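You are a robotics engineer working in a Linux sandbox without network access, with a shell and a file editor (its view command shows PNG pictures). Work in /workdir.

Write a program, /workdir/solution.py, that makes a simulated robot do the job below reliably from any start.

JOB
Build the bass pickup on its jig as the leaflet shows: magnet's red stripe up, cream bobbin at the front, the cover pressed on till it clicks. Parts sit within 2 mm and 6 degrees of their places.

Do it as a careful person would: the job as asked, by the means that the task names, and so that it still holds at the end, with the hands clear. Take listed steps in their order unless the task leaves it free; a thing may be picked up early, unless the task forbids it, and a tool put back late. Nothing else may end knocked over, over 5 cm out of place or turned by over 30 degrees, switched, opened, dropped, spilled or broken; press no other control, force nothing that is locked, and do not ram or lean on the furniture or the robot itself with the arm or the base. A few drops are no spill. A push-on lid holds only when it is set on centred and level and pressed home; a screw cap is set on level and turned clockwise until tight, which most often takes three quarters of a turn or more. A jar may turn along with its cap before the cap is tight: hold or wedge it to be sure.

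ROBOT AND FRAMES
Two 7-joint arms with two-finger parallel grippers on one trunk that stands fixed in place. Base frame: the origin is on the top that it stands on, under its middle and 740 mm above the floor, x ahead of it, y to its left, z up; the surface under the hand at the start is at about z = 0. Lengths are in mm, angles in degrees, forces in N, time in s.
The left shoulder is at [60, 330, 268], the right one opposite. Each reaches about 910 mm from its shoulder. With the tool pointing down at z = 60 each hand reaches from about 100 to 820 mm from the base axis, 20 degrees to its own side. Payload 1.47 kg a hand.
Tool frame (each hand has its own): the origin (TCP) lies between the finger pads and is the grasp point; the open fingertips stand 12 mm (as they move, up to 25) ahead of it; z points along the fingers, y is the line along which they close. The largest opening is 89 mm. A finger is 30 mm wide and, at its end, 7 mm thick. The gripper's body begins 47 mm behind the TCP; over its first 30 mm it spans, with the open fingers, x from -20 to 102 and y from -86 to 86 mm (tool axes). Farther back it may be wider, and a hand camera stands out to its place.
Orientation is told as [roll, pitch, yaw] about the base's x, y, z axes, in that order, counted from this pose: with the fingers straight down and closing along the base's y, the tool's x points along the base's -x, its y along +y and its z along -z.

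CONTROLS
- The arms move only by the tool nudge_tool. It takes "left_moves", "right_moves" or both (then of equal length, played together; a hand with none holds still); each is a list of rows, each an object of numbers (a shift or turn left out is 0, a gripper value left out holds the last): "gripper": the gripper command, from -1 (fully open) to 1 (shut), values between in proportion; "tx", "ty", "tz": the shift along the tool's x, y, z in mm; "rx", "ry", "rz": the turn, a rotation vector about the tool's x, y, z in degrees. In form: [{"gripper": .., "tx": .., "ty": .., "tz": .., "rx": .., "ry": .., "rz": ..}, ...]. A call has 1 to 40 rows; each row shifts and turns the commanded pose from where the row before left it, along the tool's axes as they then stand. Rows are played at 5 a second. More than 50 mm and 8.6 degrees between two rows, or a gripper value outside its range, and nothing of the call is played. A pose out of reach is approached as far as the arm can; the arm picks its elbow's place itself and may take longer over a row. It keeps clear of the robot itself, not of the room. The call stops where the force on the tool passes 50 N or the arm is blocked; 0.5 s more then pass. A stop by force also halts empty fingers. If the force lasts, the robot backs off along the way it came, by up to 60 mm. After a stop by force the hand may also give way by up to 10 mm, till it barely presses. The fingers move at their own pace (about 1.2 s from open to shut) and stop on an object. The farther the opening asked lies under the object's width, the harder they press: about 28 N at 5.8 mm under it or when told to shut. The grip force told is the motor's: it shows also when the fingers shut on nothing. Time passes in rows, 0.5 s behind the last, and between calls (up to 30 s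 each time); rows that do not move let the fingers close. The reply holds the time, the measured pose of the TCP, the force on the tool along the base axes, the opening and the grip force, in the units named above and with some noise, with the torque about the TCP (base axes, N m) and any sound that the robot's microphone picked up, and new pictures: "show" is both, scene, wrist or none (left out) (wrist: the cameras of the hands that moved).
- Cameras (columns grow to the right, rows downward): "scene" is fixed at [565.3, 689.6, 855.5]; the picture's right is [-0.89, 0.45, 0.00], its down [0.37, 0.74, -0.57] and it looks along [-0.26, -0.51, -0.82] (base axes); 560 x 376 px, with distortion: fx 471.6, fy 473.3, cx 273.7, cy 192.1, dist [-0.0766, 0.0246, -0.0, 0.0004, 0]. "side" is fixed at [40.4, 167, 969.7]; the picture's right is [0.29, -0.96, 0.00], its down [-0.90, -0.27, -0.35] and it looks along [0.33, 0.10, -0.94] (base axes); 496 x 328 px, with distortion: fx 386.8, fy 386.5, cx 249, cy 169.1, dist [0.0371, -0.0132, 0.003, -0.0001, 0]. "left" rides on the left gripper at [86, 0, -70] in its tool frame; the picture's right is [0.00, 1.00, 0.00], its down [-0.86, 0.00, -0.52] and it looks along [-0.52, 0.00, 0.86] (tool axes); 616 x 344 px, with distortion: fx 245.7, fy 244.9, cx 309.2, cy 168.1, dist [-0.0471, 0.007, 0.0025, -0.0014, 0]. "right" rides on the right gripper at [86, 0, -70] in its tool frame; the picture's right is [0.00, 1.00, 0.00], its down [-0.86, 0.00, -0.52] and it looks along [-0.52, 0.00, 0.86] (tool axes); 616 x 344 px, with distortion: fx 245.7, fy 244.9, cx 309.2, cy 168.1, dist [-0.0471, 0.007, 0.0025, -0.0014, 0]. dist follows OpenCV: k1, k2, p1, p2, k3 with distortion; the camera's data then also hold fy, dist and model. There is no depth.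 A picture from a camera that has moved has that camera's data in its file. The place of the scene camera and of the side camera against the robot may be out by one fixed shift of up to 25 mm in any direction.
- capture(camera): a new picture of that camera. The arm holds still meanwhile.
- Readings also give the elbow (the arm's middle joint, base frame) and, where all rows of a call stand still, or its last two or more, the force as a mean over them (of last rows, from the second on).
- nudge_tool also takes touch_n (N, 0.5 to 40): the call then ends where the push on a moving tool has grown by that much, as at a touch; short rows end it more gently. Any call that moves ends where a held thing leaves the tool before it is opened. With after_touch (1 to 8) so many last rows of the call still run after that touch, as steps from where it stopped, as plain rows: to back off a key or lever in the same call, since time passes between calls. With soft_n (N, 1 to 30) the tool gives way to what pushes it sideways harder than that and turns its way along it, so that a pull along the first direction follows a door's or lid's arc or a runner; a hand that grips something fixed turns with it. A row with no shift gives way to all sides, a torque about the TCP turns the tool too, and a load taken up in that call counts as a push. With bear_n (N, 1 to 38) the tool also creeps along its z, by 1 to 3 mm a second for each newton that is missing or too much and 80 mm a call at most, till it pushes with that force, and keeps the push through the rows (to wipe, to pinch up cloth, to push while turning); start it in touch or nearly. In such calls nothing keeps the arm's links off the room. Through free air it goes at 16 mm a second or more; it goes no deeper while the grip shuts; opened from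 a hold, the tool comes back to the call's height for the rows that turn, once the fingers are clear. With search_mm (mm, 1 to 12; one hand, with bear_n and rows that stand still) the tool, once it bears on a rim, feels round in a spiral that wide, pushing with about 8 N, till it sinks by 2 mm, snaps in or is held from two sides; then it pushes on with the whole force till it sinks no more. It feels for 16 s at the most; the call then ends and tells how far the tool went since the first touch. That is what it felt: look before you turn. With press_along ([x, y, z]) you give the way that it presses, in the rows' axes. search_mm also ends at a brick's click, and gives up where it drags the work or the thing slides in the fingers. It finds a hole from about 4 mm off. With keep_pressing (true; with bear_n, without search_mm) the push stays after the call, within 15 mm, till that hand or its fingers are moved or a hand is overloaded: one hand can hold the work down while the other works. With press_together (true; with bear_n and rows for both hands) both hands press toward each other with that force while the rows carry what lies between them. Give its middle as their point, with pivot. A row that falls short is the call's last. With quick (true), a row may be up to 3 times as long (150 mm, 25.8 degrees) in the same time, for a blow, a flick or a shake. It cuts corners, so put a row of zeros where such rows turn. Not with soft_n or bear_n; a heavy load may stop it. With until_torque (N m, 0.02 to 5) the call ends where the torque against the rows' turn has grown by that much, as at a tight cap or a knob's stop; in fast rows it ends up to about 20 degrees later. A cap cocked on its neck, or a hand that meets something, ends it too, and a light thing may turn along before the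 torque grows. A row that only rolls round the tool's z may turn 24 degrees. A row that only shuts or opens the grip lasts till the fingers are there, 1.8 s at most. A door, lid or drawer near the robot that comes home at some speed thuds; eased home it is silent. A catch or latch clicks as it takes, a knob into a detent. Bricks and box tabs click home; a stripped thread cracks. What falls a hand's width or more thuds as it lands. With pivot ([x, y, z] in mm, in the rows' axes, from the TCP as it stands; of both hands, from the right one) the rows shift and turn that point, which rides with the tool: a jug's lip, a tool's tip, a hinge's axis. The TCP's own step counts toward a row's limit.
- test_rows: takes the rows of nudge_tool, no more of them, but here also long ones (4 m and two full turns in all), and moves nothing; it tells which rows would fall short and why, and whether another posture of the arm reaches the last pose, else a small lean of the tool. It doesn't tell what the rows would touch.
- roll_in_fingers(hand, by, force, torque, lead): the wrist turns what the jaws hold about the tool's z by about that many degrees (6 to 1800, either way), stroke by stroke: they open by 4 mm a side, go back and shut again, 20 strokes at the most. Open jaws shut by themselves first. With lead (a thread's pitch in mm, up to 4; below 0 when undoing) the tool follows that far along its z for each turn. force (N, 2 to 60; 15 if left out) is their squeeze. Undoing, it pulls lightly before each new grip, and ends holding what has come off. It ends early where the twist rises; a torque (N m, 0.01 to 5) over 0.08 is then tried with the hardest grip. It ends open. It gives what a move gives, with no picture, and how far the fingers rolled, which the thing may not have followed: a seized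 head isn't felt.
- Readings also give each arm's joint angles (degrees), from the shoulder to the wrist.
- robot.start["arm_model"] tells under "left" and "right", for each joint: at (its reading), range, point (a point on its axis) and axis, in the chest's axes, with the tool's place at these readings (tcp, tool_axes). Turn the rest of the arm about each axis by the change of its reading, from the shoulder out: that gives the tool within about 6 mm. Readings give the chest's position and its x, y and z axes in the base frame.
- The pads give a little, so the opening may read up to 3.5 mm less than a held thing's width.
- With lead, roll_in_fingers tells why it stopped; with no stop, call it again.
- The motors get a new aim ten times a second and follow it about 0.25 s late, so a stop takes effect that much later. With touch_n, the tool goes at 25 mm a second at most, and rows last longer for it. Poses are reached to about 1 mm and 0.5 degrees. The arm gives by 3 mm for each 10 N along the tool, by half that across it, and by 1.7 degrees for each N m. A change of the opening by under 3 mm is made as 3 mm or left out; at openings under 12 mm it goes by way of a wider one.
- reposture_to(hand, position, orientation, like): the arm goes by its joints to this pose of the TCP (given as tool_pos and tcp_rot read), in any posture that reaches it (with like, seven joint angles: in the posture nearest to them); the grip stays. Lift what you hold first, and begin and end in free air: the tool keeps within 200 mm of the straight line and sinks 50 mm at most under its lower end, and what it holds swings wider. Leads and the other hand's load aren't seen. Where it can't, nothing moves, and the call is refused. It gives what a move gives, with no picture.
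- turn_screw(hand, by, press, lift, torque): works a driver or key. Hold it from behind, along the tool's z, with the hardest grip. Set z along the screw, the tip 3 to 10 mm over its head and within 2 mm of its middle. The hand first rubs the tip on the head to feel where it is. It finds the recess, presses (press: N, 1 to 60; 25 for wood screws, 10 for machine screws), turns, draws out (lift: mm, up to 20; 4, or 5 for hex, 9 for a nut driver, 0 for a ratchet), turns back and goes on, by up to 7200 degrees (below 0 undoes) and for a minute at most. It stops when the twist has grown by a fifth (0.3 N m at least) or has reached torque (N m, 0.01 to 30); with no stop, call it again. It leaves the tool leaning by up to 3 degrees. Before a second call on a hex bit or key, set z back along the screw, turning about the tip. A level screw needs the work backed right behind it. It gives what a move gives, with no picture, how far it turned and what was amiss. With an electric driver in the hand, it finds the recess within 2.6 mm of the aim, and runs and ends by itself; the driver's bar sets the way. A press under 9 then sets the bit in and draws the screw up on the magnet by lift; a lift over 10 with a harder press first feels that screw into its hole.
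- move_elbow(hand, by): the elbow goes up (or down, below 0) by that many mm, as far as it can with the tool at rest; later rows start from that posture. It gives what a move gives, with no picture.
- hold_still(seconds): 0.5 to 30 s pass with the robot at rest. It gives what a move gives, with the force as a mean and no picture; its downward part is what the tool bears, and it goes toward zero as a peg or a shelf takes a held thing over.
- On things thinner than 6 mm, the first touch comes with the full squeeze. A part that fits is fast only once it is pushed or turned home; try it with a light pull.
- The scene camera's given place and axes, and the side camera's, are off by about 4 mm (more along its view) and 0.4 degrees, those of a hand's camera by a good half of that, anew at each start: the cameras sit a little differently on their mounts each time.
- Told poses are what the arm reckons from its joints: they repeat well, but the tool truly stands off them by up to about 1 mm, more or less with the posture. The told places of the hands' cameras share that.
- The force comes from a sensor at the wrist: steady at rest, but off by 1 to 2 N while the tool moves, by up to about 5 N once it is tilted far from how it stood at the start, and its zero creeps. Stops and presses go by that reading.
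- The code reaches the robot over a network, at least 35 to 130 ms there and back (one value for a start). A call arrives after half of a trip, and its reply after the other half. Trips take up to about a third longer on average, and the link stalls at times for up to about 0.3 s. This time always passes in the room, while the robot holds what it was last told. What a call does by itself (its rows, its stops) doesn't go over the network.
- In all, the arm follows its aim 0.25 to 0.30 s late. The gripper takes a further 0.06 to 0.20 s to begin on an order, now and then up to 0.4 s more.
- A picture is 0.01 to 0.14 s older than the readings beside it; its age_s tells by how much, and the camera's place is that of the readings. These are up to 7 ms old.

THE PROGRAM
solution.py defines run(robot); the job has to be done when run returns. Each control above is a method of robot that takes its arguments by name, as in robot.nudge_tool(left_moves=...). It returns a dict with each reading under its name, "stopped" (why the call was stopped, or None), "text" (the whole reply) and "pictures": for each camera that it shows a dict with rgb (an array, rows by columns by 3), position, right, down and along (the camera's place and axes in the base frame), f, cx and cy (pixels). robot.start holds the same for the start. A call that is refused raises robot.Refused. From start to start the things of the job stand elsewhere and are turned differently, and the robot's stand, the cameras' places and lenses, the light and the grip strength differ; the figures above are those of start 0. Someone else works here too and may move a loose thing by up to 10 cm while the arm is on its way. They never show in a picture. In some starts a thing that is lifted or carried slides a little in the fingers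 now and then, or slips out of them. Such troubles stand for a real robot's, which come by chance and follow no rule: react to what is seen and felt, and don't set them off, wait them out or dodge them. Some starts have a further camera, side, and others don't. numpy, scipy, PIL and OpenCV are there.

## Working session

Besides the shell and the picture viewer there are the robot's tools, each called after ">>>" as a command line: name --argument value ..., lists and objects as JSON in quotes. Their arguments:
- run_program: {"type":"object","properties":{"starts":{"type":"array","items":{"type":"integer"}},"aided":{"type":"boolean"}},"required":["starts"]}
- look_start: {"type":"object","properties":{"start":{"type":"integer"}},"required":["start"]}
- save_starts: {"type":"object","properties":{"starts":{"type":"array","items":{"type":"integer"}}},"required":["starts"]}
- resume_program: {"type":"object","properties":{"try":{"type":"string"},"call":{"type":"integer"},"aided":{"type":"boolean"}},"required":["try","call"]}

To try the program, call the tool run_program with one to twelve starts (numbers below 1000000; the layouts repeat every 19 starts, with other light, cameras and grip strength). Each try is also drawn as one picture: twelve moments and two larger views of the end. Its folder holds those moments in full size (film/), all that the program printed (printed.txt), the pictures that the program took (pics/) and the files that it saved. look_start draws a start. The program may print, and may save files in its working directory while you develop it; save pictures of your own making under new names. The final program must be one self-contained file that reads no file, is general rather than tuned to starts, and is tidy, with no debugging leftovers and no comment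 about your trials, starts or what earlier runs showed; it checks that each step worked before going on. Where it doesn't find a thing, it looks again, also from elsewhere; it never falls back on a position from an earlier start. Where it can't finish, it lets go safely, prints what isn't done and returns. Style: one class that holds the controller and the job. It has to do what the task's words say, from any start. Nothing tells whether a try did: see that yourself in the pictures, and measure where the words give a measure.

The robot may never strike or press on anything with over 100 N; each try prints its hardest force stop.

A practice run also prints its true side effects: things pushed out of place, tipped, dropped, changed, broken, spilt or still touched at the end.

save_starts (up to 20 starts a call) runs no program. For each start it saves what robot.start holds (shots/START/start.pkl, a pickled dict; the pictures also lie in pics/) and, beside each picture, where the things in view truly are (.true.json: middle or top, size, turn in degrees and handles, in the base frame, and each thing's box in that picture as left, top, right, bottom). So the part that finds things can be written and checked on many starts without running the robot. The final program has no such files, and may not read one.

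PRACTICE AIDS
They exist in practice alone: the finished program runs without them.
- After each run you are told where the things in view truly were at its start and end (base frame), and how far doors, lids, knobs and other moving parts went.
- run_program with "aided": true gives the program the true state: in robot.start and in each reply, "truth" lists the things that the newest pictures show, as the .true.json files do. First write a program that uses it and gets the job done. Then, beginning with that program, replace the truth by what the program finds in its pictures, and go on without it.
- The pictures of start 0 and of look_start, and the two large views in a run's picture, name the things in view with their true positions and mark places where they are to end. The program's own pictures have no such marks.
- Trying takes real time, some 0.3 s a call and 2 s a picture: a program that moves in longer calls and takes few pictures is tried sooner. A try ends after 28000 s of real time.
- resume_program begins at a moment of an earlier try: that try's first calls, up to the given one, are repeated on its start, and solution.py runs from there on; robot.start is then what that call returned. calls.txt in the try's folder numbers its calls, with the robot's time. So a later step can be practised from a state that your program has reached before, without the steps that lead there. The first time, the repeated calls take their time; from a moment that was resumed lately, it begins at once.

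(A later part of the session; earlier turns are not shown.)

```bash
cd /workdir && sed -n 1,430p main.py
```

```text
"""Build the bass pickup on its jig: baseplate, magnet, two bobbins, eight poles and the cover.

Things are found by matching colour patterns in top-down mosaics of hand-camera pictures and
measured by fitting their outlines to the edges in close pictures. Lengths are in mm, angles in
degrees, poses are 4 x 4 matrices. A part's frame lies in the middle of its foot, x along its
length; the jig's y points away from the word FRONT.
"""
from itertools import product
from types import SimpleNamespace

import cv2
import numpy as np
from numpy.linalg import inv, norm
from scipy.spatial import cKDTree
from scipy.spatial.transform import Rotation

SHOULDER = {"left": np.array([60.0, 330.0]), "right": np.array([60.0, -330.0])}
OTHER = {"left": "right", "right": "left"}
DOWN = np.diag([-1.0, 1.0, -1.0, 1.0])
FULL_OPENING = 88.8
FINGER_GAP = 3.5
CRUISE = 95.0
PARK_HEIGHT = 295.0
CAMERA_ROUND = (-315, -225, -135, -45)
ATTEMPTS = 8

HOLE_X = (-28.5, -9.5, 9.5, 28.5)
ROW_Y = 11.6
PLATE_TOP = 21.6
POLE_RADIUS, POLE_LENGTH = 4.75, 25.0
RAISING_LEAN = -53.0

MAT, GREY, STEEL, DARK, CREAM, WOOD, BRASS, RED, PAPER, SEEN = range(10)
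LYING_FLAT = (20, 20, 0.3, 0.1, 0.1, 20)
ANY_POSE = (20, 20, 10, 10, 10, 20)


# Poses

def frame(place=(0, 0, 0), yaw=0.0, pitch=0.0, roll=0.0):
    pose = np.eye(4)
    pose[:3, :3] = Rotation.from_euler("xyz", [roll, pitch, yaw], degrees=True).as_matrix()
    pose[:3, 3] = place
    return pose


def from_step(step):
    pose = np.eye(4)
    pose[:3, :3] = Rotation.from_rotvec(step[3:6], degrees=True).as_matrix()
    pose[:3, 3] = step[:3]
    return pose


def to_step(pose):
    return np.r_[pose[:3, 3], Rotation.from_matrix(pose[:3, :3]).as_rotvec(degrees=True)]


def carry(pose, points):
    return np.asarray(points, float) @ pose[:3, :3].T + pose[:3, 3]


def raised(pose, height):
    return frame((0, 0, height)) @ pose


def moved_to(pose, place):
    return frame((*(place - pose[:2, 3]), 0)) @ pose


def yaw_of(pose):
    return np.degrees(np.arctan2(pose[1, 0] - pose[0, 1], pose[0, 0] + pose[1, 1]))


def tilt_of(pose):
    return np.degrees(np.arccos(min(abs(pose[2, 2]), 1)))


def bearing(vector):
    return np.degrees(np.arctan2(vector[1], vector[0]))


def heading(angle):
    return np.array([np.cos(np.radians(angle)), np.sin(np.radians(angle))])


def unit(vector):
    return vector / (norm(vector) + 1e-9)


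# The hand's shape

def tip_ahead(opening):
    return np.sqrt(54.7 ** 2 - (opening / 2 - 9.45) ** 2) - 30


def hand_pose(tips, yaw, lean=0.0, opening=0.0):
    """Tool pose with the fingertips at a place; a positive lean lowers the camera's side."""
    return frame(tips, yaw, -lean) @ DOWN @ frame((0, 0, -tip_ahead(opening)))


def box(x, y, z):
    return np.array([sorted(x), sorted(y), sorted(z)], float).T


def finger_boxes(opening):
    tip, half = tip_ahead(opening), opening / 2
    layers = [(15, half, half + 7, tip - 40, tip), (9, half + 7, half + 15, tip - 45, tip - 7),
              (14, half, half + 28, tip - 55, tip - 38), (16, 0, max(60, half + 42), -77, tip - 55)]
    return [box((-x, x), (side * inner, side * outer), (back, front))
            for side in (1, -1) for x, inner, outer, back, front in layers]


BODY_BOXES = [box((-20, 40), (-55, 55), (-85, -47)), box((40, 104), (-46, 46), (-110, -60)),
              box((-60, 50), (-55, 55), (-380, -85))]


def corners(boxes, margin=0.0):
    return [np.stack(np.meshgrid(*zip(low - margin, high + margin)), -1).reshape(-1, 3) for low, high in boxes]


def clearance(points, boxes):
    least = np.inf
    for low, high in boxes:
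        outside = np.maximum(low - points, points - high)
        least = min(least, np.min(norm(np.maximum(outside, 0), axis=1) + np.minimum(outside.max(1), 0), initial=np.inf))
    return least


def top_face(length, width, z, spacing=3.0):
    x, y = np.meshgrid(*[np.linspace(-side / 2, side / 2, int(side / spacing) + 2) for side in (length, width)])
    return np.c_[x.ravel(), y.ravel(), np.full(x.size, z)]


# Outlines: rows of point, tangent, and the height of the wall up (+) or down (-) from that edge

def line(a, b, z, spacing):
    a, b = np.array([*a, z], float), np.array([*b, z], float)
    count = max(3, int(norm(b - a) / spacing))
    along = (np.arange(count)[:, None] + 1) / (count + 1)
    return np.c_[a + along * (b - a), np.tile(unit(b - a), (count, 1)), np.zeros(count)]


def arc(x, y, z, radius, count, start=0, end=360):
    a = np.radians(start + (np.arange(count) + 0.5) / count * (end - start))
    return np.c_[x + radius * np.cos(a), y + radius * np.sin(a), z + 0 * a, -np.sin(a), np.cos(a), 0 * a, 0 * a]


def mirrored(half_way, z, spacing):
    """Edges along these corners and along their image through the middle."""
    return np.vstack([line(side * np.array(a), side * np.array(b), z, spacing)
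                      for side in (1, -1) for a, b in zip(half_way, half_way[1:])])


def rectangle(length, width, z, spacing):
    return mirrored([(length / 2, -width / 2), (length / 2, width / 2), (-length / 2, width / 2)], z, spacing)


def walled(rim, depth):
    return np.r_[rim - [0, 0, 0, 0, 0, 0, depth], rim + [0, 0, -depth, 0, 0, 0, depth]]


JIG_BASE = np.vstack([walled(rectangle(148.2, 78, 6.4, 5), 6.4),
                      walled(mirrored([(76, -11.3), (96.2, -11.3), (96.2, 11.3), (76, 11.3)], 2.9, 4), 2.9)])
JIG_BLOCK = walled(rectangle(120.4, 32.2, 18.1, 5), 11.7)
PLATE_OUTLINE = np.vstack([mirrored([(61.1, -5.1), (61.1, 5.1), (47.1, 26.1), (-47.1, 26.1), (-61.1, 5.1)], 0.9, 3)]
                          + [arc(x, 0, 0.9, 2.4, 10) for x in (-54.1, 54.1)])
MAGNET_OUTLINE = np.vstack([walled(rectangle(63.6, 12.3, 5.7, 2.5), 5.7), rectangle(40, 5.1, 5.7, 1.5)])
BOBBIN_OUTLINE = np.vstack([walled(np.vstack([mirrored([(32.7, 11.2), (-32.7, 11.2)], 12.7, 3.2),
                                              arc(32.7, 0, 12.7, 11.2, 14, -90, 90),
                                              arc(-32.7, 0, 12.7, 11.2, 14, 90, 270)]), 12.7)]
                           + [arc(x, 0, 12.7, 4.8, 16) for x in HOLE_X] + [arc(x, 0, 12.7, 1.8, 8) for x in (-38.8, 38.8)])
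COVER_OUTLINE = np.vstack([walled(rectangle(95, 52, 21.7, 4), 21.7)]
                          + [arc(x, y, 21.7, 5.3, 14) for x in HOLE_X for y in (-ROW_Y, ROW_Y)])
POLE_OUTLINE = arc(0, 0, 24.7, 4.3, 24)


# Colour patterns: terms of region, colour class, and the term's worth at none and at all of that class

def ramp(value, low, high):
    return np.clip((value - low) / (high - low), 0, 1)


def colour_classes(image):
    """Soft class maps, from each pixel's tone against that of the blue mat in the same picture."""
    logs = np.log(image + 4)
    tone = np.dstack([logs[..., 0] - logs[..., 1], logs[..., 2] - logs[..., 1], logs.mean(2)])
    blueness = tone[..., 1] - tone[..., 0]
    plain = (tone[..., 2] > np.log(30)) & (abs(tone[..., 0] + tone[..., 1]) < 0.25)
    plain[0, 0] = True
    mat = np.median(tone[plain & (blueness > np.percentile(blueness[plain], 96) - 0.13)], 0)
    redder, bluer, level = np.moveaxis(tone - mat, 2, 0)
    warmth = redder - bluer
    red = ramp(redder + 0.4 * bluer, 0.24, 0.38)
    brass = ramp(-bluer, 0.66, 0.82) * (1 - red)
    other = ramp(warmth, 0.10, 0.20)
    neutral, pale = other * ramp(warmth, 0.48, 0.38), other * ramp(warmth, 0.74, 0.62)
    return np.dstack([(1 - other) * ramp(level, -1.3, -0.9),
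                      neutral * ramp(level, -0.6, -0.3),
                      neutral * ramp(level, -0.9, -0.6),
                      pale * ramp(level, 0.1, -0.25),
                      pale * ramp(warmth, 0.36, 0.46) * ramp(level, 0.0, 0.3),
                      (other - pale) * (1 - brass) * (1 - red) * ramp(level, -0.7, -0.4),
                      brass, red,
                      pale * ramp(level, -0.1, 0.2),
                      np.ones_like(level)]).astype(np.float32)


def slab(x, y, length, width):
    return np.maximum(abs(x) - length / 2, abs(y) - width / 2)


def bores(x, y, rows):
    return np.min([np.hypot(x - hole_x, y - hole_y) for hole_x in HOLE_X for hole_y in rows], 0) - 5


def standing_out(distance, colour, ring=8):
    border = (distance > 1) & (distance < 1 + ring)
    return [(border, colour, 1, 0), (border, MAT, 0.4, 1)]


def jig_pattern(x, y):
    body = np.minimum(slab(x, y, 148, 78), slab(x, y, 192, 22))
    return [(body < 0, GREY, 0, 1)] + standing_out(body, GREY, 12)


def leaflet_pattern(x, y):
    return [(slab(x, y - 14, 410, 24) < 0, PAPER, 0, 1), (slab(x, y + 14, 410, 24) < 0, MAT, 0, 1),
            (slab(x, y - 100, 410, 140) < 0, MAT, 1, 0)]


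def plate_pattern(x, y):
    body = np.maximum(slab(x, y, 122, 52), 0.83 * abs(x) + 0.555 * abs(y) - 53.5)
    return [(body < 0, BRASS, 0, 1)] + standing_out(body + 1, BRASS)[:1] + standing_out(body, BRASS)[1:]


def magnet_pattern(x, y):
    body, stripe = slab(x, y, 64, 12), slab(x, y, 40, 5)
    return [(stripe < 0, RED, 0, 1), ((stripe > 1) & (body < 3), RED, 1, -1),
            ((stripe > 1.5) & (body < 0), DARK, 0.3, 1), ((body > 2) & (body < 9), MAT, 0.4, 1)]


def bobbin_pattern(colour):
    def pattern(x, y):
        body, holes = np.hypot(np.maximum(abs(x) - 33, 0), y) - 11, bores(x, y, [0])
        return [((body < 0) & (holes > 0), colour, 0, 1), (holes < -1, CREAM, 1, 0.4)] + standing_out(body, colour)
    return pattern


def cover_pattern(x, y):
    body, holes = slab(x, y, 95, 52), bores(x, y, [-ROW_Y, ROW_Y])
    return [((body < 0) & (holes > 0), RED, 0, 1), (holes < -1, RED, 1, 0.5)] + standing_out(body - 6, RED)


def pole_pattern(x, y):
    body = np.hypot(x, y) - 3.8
    return [(body < 0, STEEL, 0, 1)] + standing_out(body - 1, STEEL, 4)


def lying_pole_pattern(x, y):
    body = slab(x, y, 24, 7.6)
    return [(body < 0, STEEL, 0, 1)] + standing_out(body - 1, STEEL, 4)


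def describe(name, size, pattern, **details):
    """A kind of thing.

    face: height of its pattern; likely: a match that is worth going for; solid: points on its top;
    grips: pairs of hand yaw and width; tips: fingertip heights over its foot; slides: shifts of the
    grip; long_slides, end_grips: further ones, good only for moving it to an open place; seat: its
    place on the jig; entered: the gap over the seat under which it has found its pins or hole;
    let_go: the gap at which it is released.
    """
    kind = dict(name=name, size=size, pattern=pattern, face=size[2], outline=None, reach=size[0] / 2 + 18, cell=2.0,
                yaws=range(0, 180, 10), count=2, likely=0.25, solid=top_face(*size),
                grips=((0, size[1]), (180, size[1])), slides=(0, 8, 16), long_slides=(24, 32), end_grips=(),
                leans=(0,), let_go=-3.0)
    return SimpleNamespace(**{**kind, **details})


JIG = describe("jig", (192, 78, 6), jig_pattern, cell=4.0, yaws=range(0, 180, 6), count=4)
LEAFLET = describe("leaflet", (420, 193, 0), leaflet_pattern, reach=280, cell=8.0, yaws=range(0, 360, 4))
PLATE = describe("baseplate", (122, 52, 17), plate_pattern, face=1, outline=PLATE_OUTLINE, grips=((90, 81), (270, 81)),
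                 solid=np.r_[top_face(122, 52, 1), top_face(80, 25, 17, 100)], tips=(9,), slides=(0,), long_slides=(),
                 leans=(0, 12), seat=(0, 0, 20), entered=2.5)
MAGNET = describe("magnet", (64, 12, 6), magnet_pattern, outline=MAGNET_OUTLINE, cell=1.5, tips=(2.3,),
                  slides=(0, 6, 12, 17), long_slides=(22, 27, 32), end_grips=((90, 64), (270, 64)),
                  seat=(0, 0, PLATE_TOP), entered=1.3)
CREAM_BOBBIN = describe("cream bobbin", (88, 22.3, 13), bobbin_pattern(CREAM), outline=BOBBIN_OUTLINE, tips=(5, 8.5),
                        seat=(0, -ROW_Y, 28), entered=4.0)
BLACK_BOBBIN = describe("black bobbin", (88, 22.3, 13), bobbin_pattern(DARK), outline=BOBBIN_OUTLINE, tips=(8.8,),
                        seat=(0, ROW_Y, 28), entered=6.0)
COVER = describe("cover", (95, 52, 22), cover_pattern, outline=COVER_OUTLINE, tips=(8, 14),
                 seat=(0, 0, PLATE_TOP), entered=2.5)
POLE = describe("pole", (9.5, 9.5, POLE_LENGTH), pole_pattern, outline=POLE_OUTLINE, reach=12, cell=1.0, yaws=[0],
                count=24, likely=0.5, grips=[(yaw, 9.5) for yaw in range(0, 360, 20)], tips=(15,), slides=(0,),
                long_slides=(), leans=(0, 12, 22, 32, -15, -30), entered=13.5, let_go=8.5)
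LYING_POLE = describe("lying pole", (POLE_LENGTH, 9.5, 9.5), lying_pole_pattern, face=6, reach=22, cell=1.5,
                      yaws=range(0, 180, 15), count=12, likely=0.5, end_grips=((90, POLE_LENGTH), (270, POLE_LENGTH)),
                      tips=(1, 3.5), slides=(0, 5, 11, 17), long_slides=())
PARTS = (PLATE, MAGNET, CREAM_BOBBIN, BLACK_BOBBIN, COVER)
POLE_HOLES = [(bobbin, x) for bobbin in (CREAM_BOBBIN, BLACK_BOBBIN) for x in HOLE_X]


class PickupBuilder:
    def __init__(self, robot):
        self.robot = robot
        self.readings = dict(robot.start)
        self.hand = "left"
        self.aim = {hand: self.tool(hand) for hand in SHOULDER}
        self.mount = {}
        self.jig_by_hand = {}
        self.jig = self.leaflet = None
        self.things = []
        self.wood = np.zeros((0, 3))
        self.bare = np.zeros((0, 2))
        self.letdowns = []
        self.look_again_at = None
        self.target = self.held = None
        self.built = {}
        self.filled = set()
        self.clicked = False
        self.random = np.random.default_rng(0)

    # Moving

    def tool(self, hand=None):
        hand = hand or self.hand
        roll, pitch, yaw = self.readings[hand + "_tcp_rot"]
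        return frame(self.readings[hand + "_tool_pos"], yaw, pitch, roll) @ DOWN

    def opening(self):
        return self.readings[self.hand + "_opening"]

    def azimuth(self, pose):
        return bearing(pose[:2, 3] - SHOULDER[self.hand])

    def winding(self, pose):
        """The hand's yaw against its arm, from -360 to 0, which is what the last joint allows."""
        winding = (yaw_of(pose @ DOWN) - self.azimuth(pose)) % 360 - 360
        if abs(winding + 180) > 168:
            present = self.readings[self.hand + "_joint angles"][6] * (1 if self.hand == "left" else -1) - 180
            winding += 360 * round((present - winding) / 360) * (abs(present + 180) > 120)
        return winding

    def between(self, start, end, stride, turn=8.0):
        yaws = [self.azimuth(pose) + self.winding(pose) for pose in (start, end)]
        first, last = [np.r_[pose[:3, 3], to_step(frame(yaw=-yaw) @ pose @ DOWN)[3:], yaw]
                       for yaw, pose in zip(yaws, (start, end))]
        count = int(np.ceil(max(norm((last - first)[:3]) / stride, norm((last - first)[3:]) / turn) - 1e-3))
        return [frame(at[:3], at[6]) @ from_step(np.r_[0, 0, 0, at[3:6]]) @ DOWN
                for at in np.linspace(first, last, count + 1)[1:]]

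    def path(self, waypoints, stride, turn=8.0):
        starts = [self.aim[self.hand], *waypoints]
        return [pose for start, end in zip(starts, waypoints) for pose in self.between(start, end, stride, turn)]

    def rows_for(self, poses):
        aim, rows = self.aim[self.hand], []
        for pose in poses:
            step = np.round(to_step(inv(aim) @ pose), 1)
            rows.append(dict(zip(("tx", "ty", "tz", "rx", "ry", "rz"), step.tolist())))
            aim = aim @ from_step(step)
        return rows, aim

    def play(self, rows, opening=None, show="none", **options):
        if opening is not None:
            rows[0]["gripper"] = float(np.clip(1 - 2 * opening / FULL_OPENING, -1, 1))
        try:
            reply = self.robot.nudge_tool(**{self.hand + "_moves": rows}, show=show, **options)
        except self.robot.Refused as refusal:
            raise RuntimeError(f"a move was refused: {refusal}") from refusal
        self.readings.update(reply)
        if reply["stopped"]:
            self.settle()
        if self.held and self.held.kind is COVER:
            self.clicked |= any(sound in reply["text"].partition("heard:")[2] for sound in ("snap", "click"))
        if self.held and self.opening() < self.held.width - 4:
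            self.look_again_at, self.held = self.tool()[:2, 3], None
            raise RuntimeError("the part slipped out of the fingers")
        return reply

    def follow(self, poses, opening=None, show="none", **options):
        """Play up to forty poses; False if they were stopped or fell short."""
        rows, aim = self.rows_for(poses)
        reply = self.play(rows, opening, show, **options)
        miss = to_step(inv(aim) @ self.tool())
        strain = 0.3 * norm(reply[self.hand + "_ft_force"])
        if reply["stopped"] or norm(miss[:3]) > 4 + strain or norm(miss[3:]) > 3:
            self.settle()
            return False
        self.aim[self.hand] = aim
        return True

    def move(self, goal, stride=45.0, rest=1, **options):
        return self.follow(self.path([goal], stride)[:40 - rest] + [goal] * rest, **options)

    def grip(self, opening):
        self.play([{}], opening)

    def settle(self):
        """Take the measured pose for the commanded one, so that the next move makes up the difference."""
        self.aim[self.hand] = self.tool()

    def rise(self, height, stride=15.0):
        self.move(raised(self.aim[self.hand], height), stride)
        self.settle()

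    def lower(self, goal, stride=2.5, force=5.0):
        """Go down by touch, past light bumps; how far above the goal the hand comes to rest."""
        for _ in range(3):
            before = self.tool()[2, 3]
            if self.move(goal, stride, touch_n=force) or before - self.tool()[2, 3] < 0.7:
                break
            if self.tool()[2, 3] - goal[2, 3] < 1:
                break
        return self.tool()[2, 3] - goal[2, 3]

    def way_out(self, place, margin=0.0):
        """Directions away from whatever tall thing stands too near for the hand to turn freely."""
        columns = ((SHOULDER[self.hand], 200), (SHOULDER[OTHER[self.hand]], 230), (np.zeros(2), 220))
        pushes = [unit(place - foot) for foot, room in columns if norm(place - foot) < room + margin]
        if self.leaflet is not None:
            along, behind, _ = carry(inv(self.leaflet), (*place, 0))
            if abs(along) < 320 + margin and behind > -110 - margin:
                pushes.append(-self.leaflet[:2, 1])
        return pushes

    def in_the_open(self, place):
        for _ in range(60):
            pushes = self.way_out(place)
```

```bash
cd /workdir && sed -n 430,850p main.py
```

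```text
            pushes = self.way_out(place)
            if not pushes or self.jig is None:
                break
            place = place + 8 * unit(sum(pushes) + 1.2 * unit(self.jig[:2, 3] - place))
        return place

    def route(self, goal, cruise=CRUISE):
        """Waypoints up, out into the open, across while turning, in and down."""
        start = self.aim[self.hand]
        change = to_step(inv(start) @ goal)
        if norm(goal[:2, 3] - start[:2, 3]) < 25 and norm(change[3:]) < 20:
            return [goal]
        legs = []
        for end in (start, goal):
            leg = [raised(end, max(0, cruise - end[2, 3]))]
            if tilt_of(end) > 35:
                leg.append(frame(leg[0][:3, 3], yaw_of(end @ DOWN)) @ DOWN)
            legs.append(leg + [moved_to(leg[-1], self.in_the_open(end[:2, 3]))])
        crossing = self.between(legs[0][-1], legs[1][-1], 20, 360)
        if self.jig is not None and any(self.way_out(pose[:2, 3], -15) for pose in crossing):
            legs[0].append(moved_to(crossing[len(crossing) // 2], self.jig[:2, 3]))
        return legs[0] + legs[1][::-1] + [goal]

    def raise_elbow(self):
        """Keep the elbow over the arm, since the robot lets it wander sideways without regard to the room."""
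        shoulder = SHOULDER[self.hand]
        sideways = heading(bearing(carry(self.tool(), (0, 0, -300))[:2] - shoulder) + 90)
        if abs((self.readings[self.hand + "_elbow"][:2] - shoulder) @ sideways) > 110:
            try:
                self.readings.update(self.robot.move_elbow(hand=self.hand, by=200))
            except self.robot.Refused as refusal:
                print(f"The elbow stays where it is: {refusal}")

    def behind(self, place):
        return carry(inv(self.jig), (*place, 0))[1]

    def go(self, goal, cruise=CRUISE, rest=1, show="none", opening=None):
        poses = self.path(self.route(goal, cruise), 30 if self.held else 45) + [goal] * rest
        size = 5 if self.behind(SHOULDER[self.hand]) > 0 else 40
        for first in range(0, len(poses), size):
            self.raise_elbow()
            if not self.follow(poses[first:first + size], opening, show if first + size >= len(poses) else "none"):
                raise RuntimeError(f"the {self.hand} hand did not get where it was sent")

    def park(self):
        """Swing the arm away from the jig, but no nearer to the wall than the leaflet stands."""
        shoulder, jig = SHOULDER[self.hand], self.jig[:2, 3]
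        limit = max(self.behind(self.leaflet[:2, 3]) + 100, self.behind(shoulder) + 30)
        ahead, places = bearing(jig - shoulder), [shoulder + 230 * unit(jig - shoulder)]
        for radius in (230, 320, 400):
            for swing in range(0, 101, 5):
                place = shoulder + radius * heading(ahead + swing * np.sign(shoulder[1]))
                if self.behind(place) > limit:
                    break
                places.append(place)
        place = max(places, key=lambda place: norm(place - jig))
        halfway = shoulder + max(norm(place - shoulder), 300) * unit(unit(place - shoulder) + heading(ahead))
        poses = [frame((*at, PARK_HEIGHT), bearing(at - shoulder) - 180) @ DOWN for at in (halfway, place)]
        self.go(poses[0], PARK_HEIGHT, opening=FULL_OPENING)
        self.raise_elbow()
        if not self.move(poses[1]):
            raise RuntimeError(f"the {self.hand} arm could not be parked")

    def change_hands(self):
        self.park()
        self.hand = OTHER[self.hand]
        if self.hand in self.jig_by_hand:
            self.jig = self.jig_by_hand[self.hand]
        else:
            self.calibrate()

    # Choosing poses

    @staticmethod
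    def same(thing, other):
        return thing is other or (thing.kind is other.kind and thing.kind in PARTS)

    def obstacles(self, place, skip=None):
        jig = [top_face(148, 78, 6.5), top_face(192, 22, 3), top_face(120, 32, 18)]
        jig += [carry(self.built[kind.name], kind.solid) for kind in PARTS if kind.name in self.built]
        ring = arc(0, 0, 0, 1, 24)[:, :3]
        columns = [ring * radius + (*foot, z) for z in range(0, 400, 20)
                   for foot, radius in ((SHOULDER["left"], 65), (SHOULDER["right"], 65), ((0, 0), 45))]
        sheet = carry(self.leaflet @ frame(roll=54) @ frame((0, 164, 0)), top_face(460, 328, 4, 10))
        loose = [carry(thing.pose, thing.kind.solid) for thing in self.things
                 if thing.score > thing.kind.likely and not (skip and self.same(thing, skip))]
        points = np.vstack([carry(self.jig, np.vstack(jig)), *columns, sheet, self.wood, *loose])
        return points[norm(points[:, :2] - place, axis=1) < 200 + points[:, 2]]

    @staticmethod
    def crowding(pose, opening, obstacles):
        points = carry(inv(pose), obstacles)
        points = points[(points[:, 2] < 35) & (abs(points[:, 1]) < 110)]
        near = points[abs(points[:, 0]) < 25]
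        return 4 * max(0, 2.5 - clearance(near, finger_boxes(opening))) + max(0, 12 - clearance(points, BODY_BOXES))

    def wrist_radius(self, pose):
        return norm(pose[:2, 3] - 300 * pose[:2, 2] - SHOULDER[self.hand])

    def suits_the_arm(self, pose):
        return (180 < self.wrist_radius(pose) < 700 and abs(self.winding(pose) + 180) < 158 and pose[2, 2] < -0.5
                and carry(pose, np.vstack(corners(BODY_BOXES)))[:, 2].min() > 6)

    def within_reach(self, pose, approach):
        place = pose[:2, 3]
        if not (self.way_out(place, 30) or self.wrist_radius(pose) > 600 or tilt_of(pose) > 25
                or norm(place - self.tool(OTHER[self.hand])[:2, 3]) < 300):
            return True
        rows = self.rows_for(self.path(self.route(raised(pose, approach)) + [pose], 200, 60))[0]
        try:
            return "every row is in reach" in self.robot.test_rows(**{self.hand + "_moves": rows})["text"]
        except self.robot.Refused:
            return False

    def choose(self, options, skip=None, approach=45.0, worst=np.inf):
        """The cheapest option that the arm reaches, with crowding and a wound-up wrist counted in."""
        options = [option for option in options if self.suits_the_arm(option.pose)]
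        if not options:
            return None
        obstacles = self.obstacles(options[0].pose[:2, 3], skip)
        for option in options:
            radius = self.wrist_radius(option.pose)
            option.cost += (self.crowding(option.pose, option.opening, obstacles)
                            + (abs(self.winding(option.pose) + 180) / 130) ** 3 + max(0, 210 - radius, radius - 660) / 10)
        ranked = sorted((option for option in options if option.cost < worst), key=lambda option: option.cost)
        refused = []
        for option in ranked:
            if any(norm(to_step(inv(pose) @ option.pose)[3:]) < 5 for pose in refused):
                continue
            if self.within_reach(option.pose, approach):
                return option
            refused.append(option.pose)
            if len(refused) >= 16:
                break
        return None

    @staticmethod
    def grasp_option(thing, local, width, cost=0.0, direct=False):
        """A grasp; a direct one leaves the fingers room to set the thing on the jig."""
        return SimpleNamespace(pose=thing.pose @ local, local=local, width=width, cost=cost, direct=direct,
                               opening=min(width + 2 * FINGER_GAP, FULL_OPENING))

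    def grasps(self, thing):
        kind, doubt = thing.kind, 3 * self.letdowns_at(thing.pose)
        holds = [(*grip, slide, slide in kind.slides) for grip in kind.grips for slide in kind.slides + kind.long_slides]
        holds += [(*grip, slide, False) for grip in kind.end_grips for slide in (0, 5, 10)]
        options = []
        for (yaw, width, slide, direct), tips, lean in product(holds, kind.tips, kind.leans):
            cost = slide / 6 + abs(lean) / 8 + (tips - kind.tips[0]) / 2 + 4 * (not direct)
            for shift in {slide, -slide}:
                local = hand_pose((*(shift * heading(yaw)), tips + abs(lean) / 8), yaw, lean, width)
                options.append(self.grasp_option(thing, local, width, cost + doubt * self.random.random(), direct))
        return options

    def plan_grasp(self, thing):
        grasp = self.choose(self.grasps(thing), thing)
        if grasp is None:
            self.change_hands()
            grasp = self.choose(self.grasps(thing), thing)
        if grasp is None:
            raise RuntimeError(f"neither hand reaches the {thing.kind.name}")
        return grasp

    # Seeing

    def view_of(self, camera, picture):
        told = np.eye(4)
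        u, _, vt = np.linalg.svd(np.array([picture["right"], picture["down"], picture["along"]], float).T)
        told[:3, :3], told[:3, 3] = u @ vt, picture["position"]
        on_hand = camera in SHOULDER
        return SimpleNamespace(camera=camera, told=told, classes=None,
                               image=cv2.GaussianBlur(np.asarray(picture["rgb"], np.float32), (0, 0), 0.6),
                               focal=np.array([picture["f"], picture.get("fy", picture["f"])]),
                               centre=np.array([picture["cx"], picture["cy"]]), dist=picture.get("dist", np.zeros(5)),
                               tool=self.tool(camera) if on_hand else np.eye(4),
                               fingers=finger_boxes(self.readings[camera + "_opening"]) if on_hand else [])

    def look(self, pose, cruise=CRUISE, **options):
        self.go(pose, cruise, rest=3, show="wrist", **options)
        pictures = self.readings.pop("pictures", None) or {}
        if self.hand not in pictures:
            pictures = self.robot.capture(camera=self.hand)["pictures"]
        return self.view_of(self.hand, pictures[self.hand])

    def look_from(self, place, height, yaws):
        """One picture of a place from about each of these directions, as far as the arm can."""
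        views = []
        for yaw in yaws:
            choice = self.choose([SimpleNamespace(pose=hand_pose((*place, height), yaw + turn, lean, FULL_OPENING),
                                                  opening=FULL_OPENING, cost=abs(turn) / 15 + abs(lean) / 8)
                                  for turn in (0, 25, -25) for lean in (0, 20, -15)], approach=0, worst=12)
            if choice:
                views.append(self.look(choice.pose, opening=FULL_OPENING))
        return views

    def look_round(self, place, height, offset=0):
        yaws = [bearing(place - SHOULDER[self.hand]) + winding + offset for winding in CAMERA_ROUND]
        return self.look_from(place, height, yaws if self.winding(self.aim[self.hand]) < -180 else yaws[::-1])

    def camera(self, view):
        return view.told @ self.mount.get(view.camera, np.eye(4))

    def project(self, view, points, camera=None):
        camera = self.camera(view) if camera is None else camera
        local = (points - camera[:3, 3].astype(points.dtype)) @ camera[:3, :3].astype(points.dtype)
        depth = np.maximum(local[..., 2], 1e-3)
        x, y = np.clip(local[..., 0] / depth, -2, 2), np.clip(local[..., 1] / depth, -2, 2)
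        k1, k2, p1, p2, k3 = map(float, view.dist)
        r = x * x + y * y
        bent = np.stack([x * k + 2 * p1 * x * y + p2 * (r + 2 * x * x), y * k + p1 * (r + 2 * y * y) + 2 * p2 * x * y], -1)
        return bent * view.focal.astype(points.dtype) + view.centre.astype(points.dtype)

    def sample(self, view, points, colours):
        """The class maps at these points; all are zero behind the fingers and outside the picture."""
        if view.classes is None:
            free = np.ones(view.image.shape[:2], np.float32)
            for finger in corners(view.fingers, 1.0):
                pixels = self.project(view, carry(view.tool, finger))
                cv2.fillConvexPoly(free, cv2.convexHull(np.round(pixels).astype(np.int32)), 0)
            view.classes = [layer * free for layer in np.moveaxis(colour_classes(view.image), 2, 0)]
        pixels = self.project(view, points.astype(np.float32))
        return np.array([cv2.remap(view.classes[colour], pixels, None, cv2.INTER_LINEAR) for colour in colours])

    def mosaic(self, views, centre, half, height, cell, colours):
        axis = cell * np.arange(-(half // cell), half // cell + 1)
        x, y = np.meshgrid(centre[0] + axis, centre[1] + axis)
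        points = np.dstack([x, y, np.full_like(x, height)]).astype(np.float32)
        total = 0
        for view in views:
            eye = self.camera(view)[:3, 3].tolist()
            squared = (points[..., 0] - eye[0]) ** 2 + (points[..., 1] - eye[1]) ** 2 + (height - eye[2]) ** 2
            total = total + self.sample(view, points, [*colours, SEEN]) * (200 * (eye[2] - height) / squared) ** 2
        return dict(zip(colours, total / (total[-1] + 1e-3))), points

    def search(self, kind, views, centre, radius, allowed=None, floor=0.0):
        """The places within a circle that match a kind's pattern best, for things resting at this height."""
        axis = kind.cell * np.arange(-(kind.reach // kind.cell), kind.reach // kind.cell + 1)
        x, y = np.meshgrid(axis, axis)
        colours = sorted({term[1] for term in kind.pattern(x, y)})
        maps, points = self.mosaic(views, centre, radius + kind.reach, floor + kind.face, kind.cell, colours)
        best, best_yaw = np.zeros((2, *points.shape[:2]), np.float32)
        for yaw in kind.yaws:
            cos, sin = heading(yaw)
            score = 1.0
            for region, colour, at_none, at_all in kind.pattern(cos * x + sin * y, cos * y - sin * x):
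                if colour == MAT and floor > 15:
                    continue
                share = cv2.filter2D(maps[colour], -1, np.float32(region / region.sum()), borderType=cv2.BORDER_CONSTANT)
                score = score * np.maximum(at_none + (at_all - at_none) * share, 0)
            best_yaw[score > best] = yaw
            best = np.maximum(best, score)
        keep = (best > 0.05) & (norm(points[..., :2] - centre, axis=2) <= radius)
        places, scores, yaws = points[keep].astype(float), best[keep], best_yaw[keep]
        if allowed:
            scores *= allowed(places)
        found = []
        while len(found) < kind.count and scores.any():
            at = scores.argmax()
            found.append(SimpleNamespace(kind=kind, score=float(scores[at]), pose=frame((*places[at, :2], floor), yaws[at])))
            scores[norm(places - places[at], axis=1) < 0.75 * kind.reach] = 0
        return found

    def align(self, kind, guess, views, spread):
        """Rough pose in all six freedoms, by sampling for the best match of the colour pattern."""
        x, y = self.random.uniform(-kind.reach, kind.reach, (2, 30000))
        terms = [(np.c_[x[region], y[region], np.full(region.sum(), kind.face)][:250], *rest)
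                 for region, *rest in kind.pattern(x, y)]
        mean, scatter = np.zeros(6), np.diag(np.square(spread))
        for _ in range(16):
            steps = self.random.multivariate_normal(mean, scatter, 160)
            turns = Rotation.from_rotvec(steps[:, 3:], degrees=True).as_matrix()
            score = -0.004 * ((steps / spread) ** 2).sum(1)
            for points, colour, at_none, at_all in terms:
                placed = carry(guess, points @ turns.transpose(0, 2, 1) + steps[:, None, :3])
                share, seen = sum(self.sample(view, placed, [colour, SEEN]).sum(2) for view in views)
                score += np.log(np.maximum(at_none + (at_all - at_none) * share / (seen + 1), 0.01))
            best = steps[np.argsort(-score)[:24]]
            mean, scatter = best.mean(0), 0.6 * np.cov(best.T) + 0.4 * scatter
        return guess @ from_step(mean)

    def screened(self, view, points, pose, boxes, margin=0.0):
        eye = carry(inv(pose), self.camera(view)[:3, 3])
        rays = carry(inv(pose), points) - eye
        rays[rays == 0] = 1e-9
        hidden = np.zeros(len(points), bool)
        for low, high in boxes:
            a, b = (low - margin - eye) / rays, (high + margin - eye) / rays
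            enter, leave = np.minimum(a, b).max(1), np.maximum(a, b).min(1)
            hidden |= (enter < leave) & (enter < 1) & (leave > 0)
        return hidden

    def visible_edges(self, view, outline, pose, screens):
        points, depth = carry(pose, outline[:, :3]), outline[:, 6]
        pixels = self.project(view, points)
        tangent = self.project(view, carry(pose, outline[:, :3] + 0.3 * outline[:, 3:6])) - pixels
        normal = tangent[:, ::-1] * [1, -1] / (norm(tangent, axis=1)[:, None] + 1e-9)
        wall = abs(((self.project(view, points + depth[:, None] * pose[:3, 2]) - pixels) * normal).sum(1))
        outward = np.c_[outline[:, 4], -outline[:, 3], 0 * depth] @ pose[:3, :3].T
        facing = ((self.camera(view)[:3, 3] - points) * outward).sum(1) > 0
        seen = (depth == 0) | (facing & (wall > 3)) | ((depth < 0) & (~facing | (wall < 0.6)))
        seen &= np.all((pixels > 4) & (pixels < np.array(view.image.shape[1::-1]) - 5), axis=1)
        seen &= ~self.screened(view, points, view.tool, view.fingers, 1.0)
        for screen_pose, boxes in screens:
            seen &= ~self.screened(view, points, screen_pose, boxes)
        return outline[seen, :3], pixels[seen], normal[seen]

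    @staticmethod
    def nearest_edges(view, pixels, normal, reach):
        offsets = np.arange(-reach - 1, reach + 1.01, 0.25)
        profile = 0
        for side in (-1, 0, 1):
            at = (pixels + side * normal[:, ::-1] * [1, -1])[:, None] + offsets[:, None] * normal[:, None]
            profile = profile + cv2.remap(view.image, at.astype(np.float32), None, cv2.INTER_CUBIC) / 3
        slope = norm(profile[:, 4:] - profile[:, :-4], axis=2)
        before, here, after, offsets = slope[:, :-2], slope[:, 1:-1], slope[:, 2:], offsets[3:-3]
        merit = (here >= before) * (here > after) * np.sqrt(here) * np.exp(-0.5 * (offsets / (0.7 * reach)) ** 2)
        best = (np.arange(len(pixels)), merit.argmax(1))
        curve = np.minimum(before[best] - 2 * here[best] + after[best], -1e-6)
        offset = offsets[best[1]] + 0.125 * (before[best] - after[best]) / curve
        return pixels + offset[:, None] * normal, (merit[best] > 0) & (here[best] > 2.5)

    def fit(self, outline, guess, views, spread, screens=(), reaches=(6, 4, 2.5, 1.5, 1.5)):
        """Pose of an outline, and the share of it that lies on edges.

        With twelve values in spread, the last six are for the camera's mount, which is fitted too.
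        """
        spread, hand = np.array(spread, float), views[0].camera
        state = np.zeros(len(spread))

        def misses(state):
            pose, mount = guess @ from_step(state), from_step(state[6:]) if len(state) > 6 else self.mount.get(hand)
            return np.concatenate([[]] + [
                ((self.project(view, carry(pose, points), view.told @ mount) - edges) * normal).sum(1)
                for view, points, edges, normal in matches])

        for reach in reaches:
            if len(state) > 6:
                self.mount[hand] = from_step(state[6:])
            matches, expected = [], 0
            for view in views:
                points, pixels, normal = self.visible_edges(view, outline, guess @ from_step(state), screens)
                if len(pixels):
                    edges, found = self.nearest_edges(view, pixels, normal, reach)
                    matches.append((view, points[found], edges[found], normal[found]))
                    expected += len(pixels)
            miss = misses(state)
            slopes = np.array([(misses(state + 1e-3 * axis) - miss) / 1e-3 for axis in np.eye(len(state))]).T
            for _ in range(4):
                weighted = slopes.T / (1 + (miss / max(0.4, reach / 4)) ** 2)
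                change = -np.linalg.solve(weighted @ slopes + np.diag(spread ** -2), weighted @ miss + state / spread ** 2)
                state, miss = state + change, miss + slopes @ change
        return guess @ from_step(state), (abs(miss) < 0.7).sum() / max(expected, len(outline) / 4)

    def screens(self, skip=None):
        """The parts on the jig, as boxes that hide edges behind them."""
        screens = [(self.jig, [box((-59, 59), (-15, 15), (7, 17))])]
        for kind in PARTS:
            if kind.name in self.built and kind is not skip:
                length, width, _ = kind.size
                screens.append((self.jig @ self.built[kind.name],
                                [box((-length / 2, length / 2), (-width / 2, width / 2), (0, kind.face - 0.5))]))
        return screens

    # Finding things

    def turn_and_look(self):
        start = self.aim[self.hand]
        way = 90 if self.winding(start) < -180 else -90
        views = []
        for turn in range(1, 4):
            if abs(self.winding(start) + way * turn + 180) < 165:
                if not self.move(start @ frame(yaw=-way * turn), rest=3, opening=FULL_OPENING, show="wrist"):
                    break
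                views.append(self.view_of(self.hand, self.readings["pictures"][self.hand]))
        return views

    def off_the_robot(self, places, margin):
        feet = ((SHOULDER["left"], 65), (SHOULDER["right"], 65), (np.zeros(2), 45))
        return np.all([norm(places[:, :2] - foot, axis=1) > radius + margin for foot, radius in feet], 0)

    def find_jig(self):
        """Find the jig and the leaflet from afar, park one arm and measure the jig with the other."""
        pictures = self.robot.start["pictures"]
        views = [self.view_of(hand, pictures[hand]) for hand in SHOULDER if hand in pictures]
        for self.hand in SHOULDER:
            views += self.turn_and_look()
        sources = [views] + [[self.view_of(name, picture)] for name, picture in pictures.items() if name not in SHOULDER]
        for source in sources:
            for jig in self.search(JIG, source, (350, 0), 650, lambda places: self.off_the_robot(places, 70)):
                leaflets = self.search(LEAFLET, source, jig.pose[:2, 3], 420)
                if jig.score < 0.35 or not leaflets:
                    continue
                self.leaflet = leaflets[0].pose
                self.jig = jig.pose @ frame(yaw=0 if carry(inv(jig.pose), self.leaflet[:3, 3])[1] > 0 else 180)
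                self.hand = max(SHOULDER, key=lambda hand: norm(self.jig[:2, 3] - SHOULDER[hand]) + self.behind(SHOULDER[hand]))
                try:
                    self.change_hands()
                    return
                except RuntimeError as trouble:
                    print(f"Looking for the jig again: {trouble}")
        raise RuntimeError("the jig was not found")

    def calibrate(self):
        """Measure the jig and how this hand's camera sits on its mount, from four sides."""
        views = self.look_round(self.jig[:2, 3], 110)
        found = self.search(JIG, views, self.jig[:2, 3], 40) if len(views) > 2 else []
        if not found:
            raise RuntimeError("the jig is not where it seemed to be")
        if not self.jig_by_hand:
            self.jig = found[0].pose @ frame(yaw=0 if found[0].pose[:2, 0] @ self.jig[:2, 0] > 0 else 180)
        outline = JIG_BASE if self.built else np.r_[JIG_BASE, JIG_BLOCK]
        pose, quality = self.fit(outline, self.jig, views, LYING_FLAT + (3, 3, 3, 0.3, 0.3, 0.3), self.screens(),
                                 (10, 7, 5, 4, 3, 2, 1.5, 1.5))
        if quality < 0.55:
            raise RuntimeError("the jig could not be measured")
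        self.jig = frame((*pose[:2, 3], 0), yaw_of(pose))
        if not self.jig_by_hand:
            turned = self.jig @ frame(yaw=180)
            self.jig = max((self.jig, turned), key=lambda jig: self.lettering(views, jig))
            self.note_things(views + self.look_round(self.jig[:2, 3], 235, 20), self.jig[:2, 3], 400)
```

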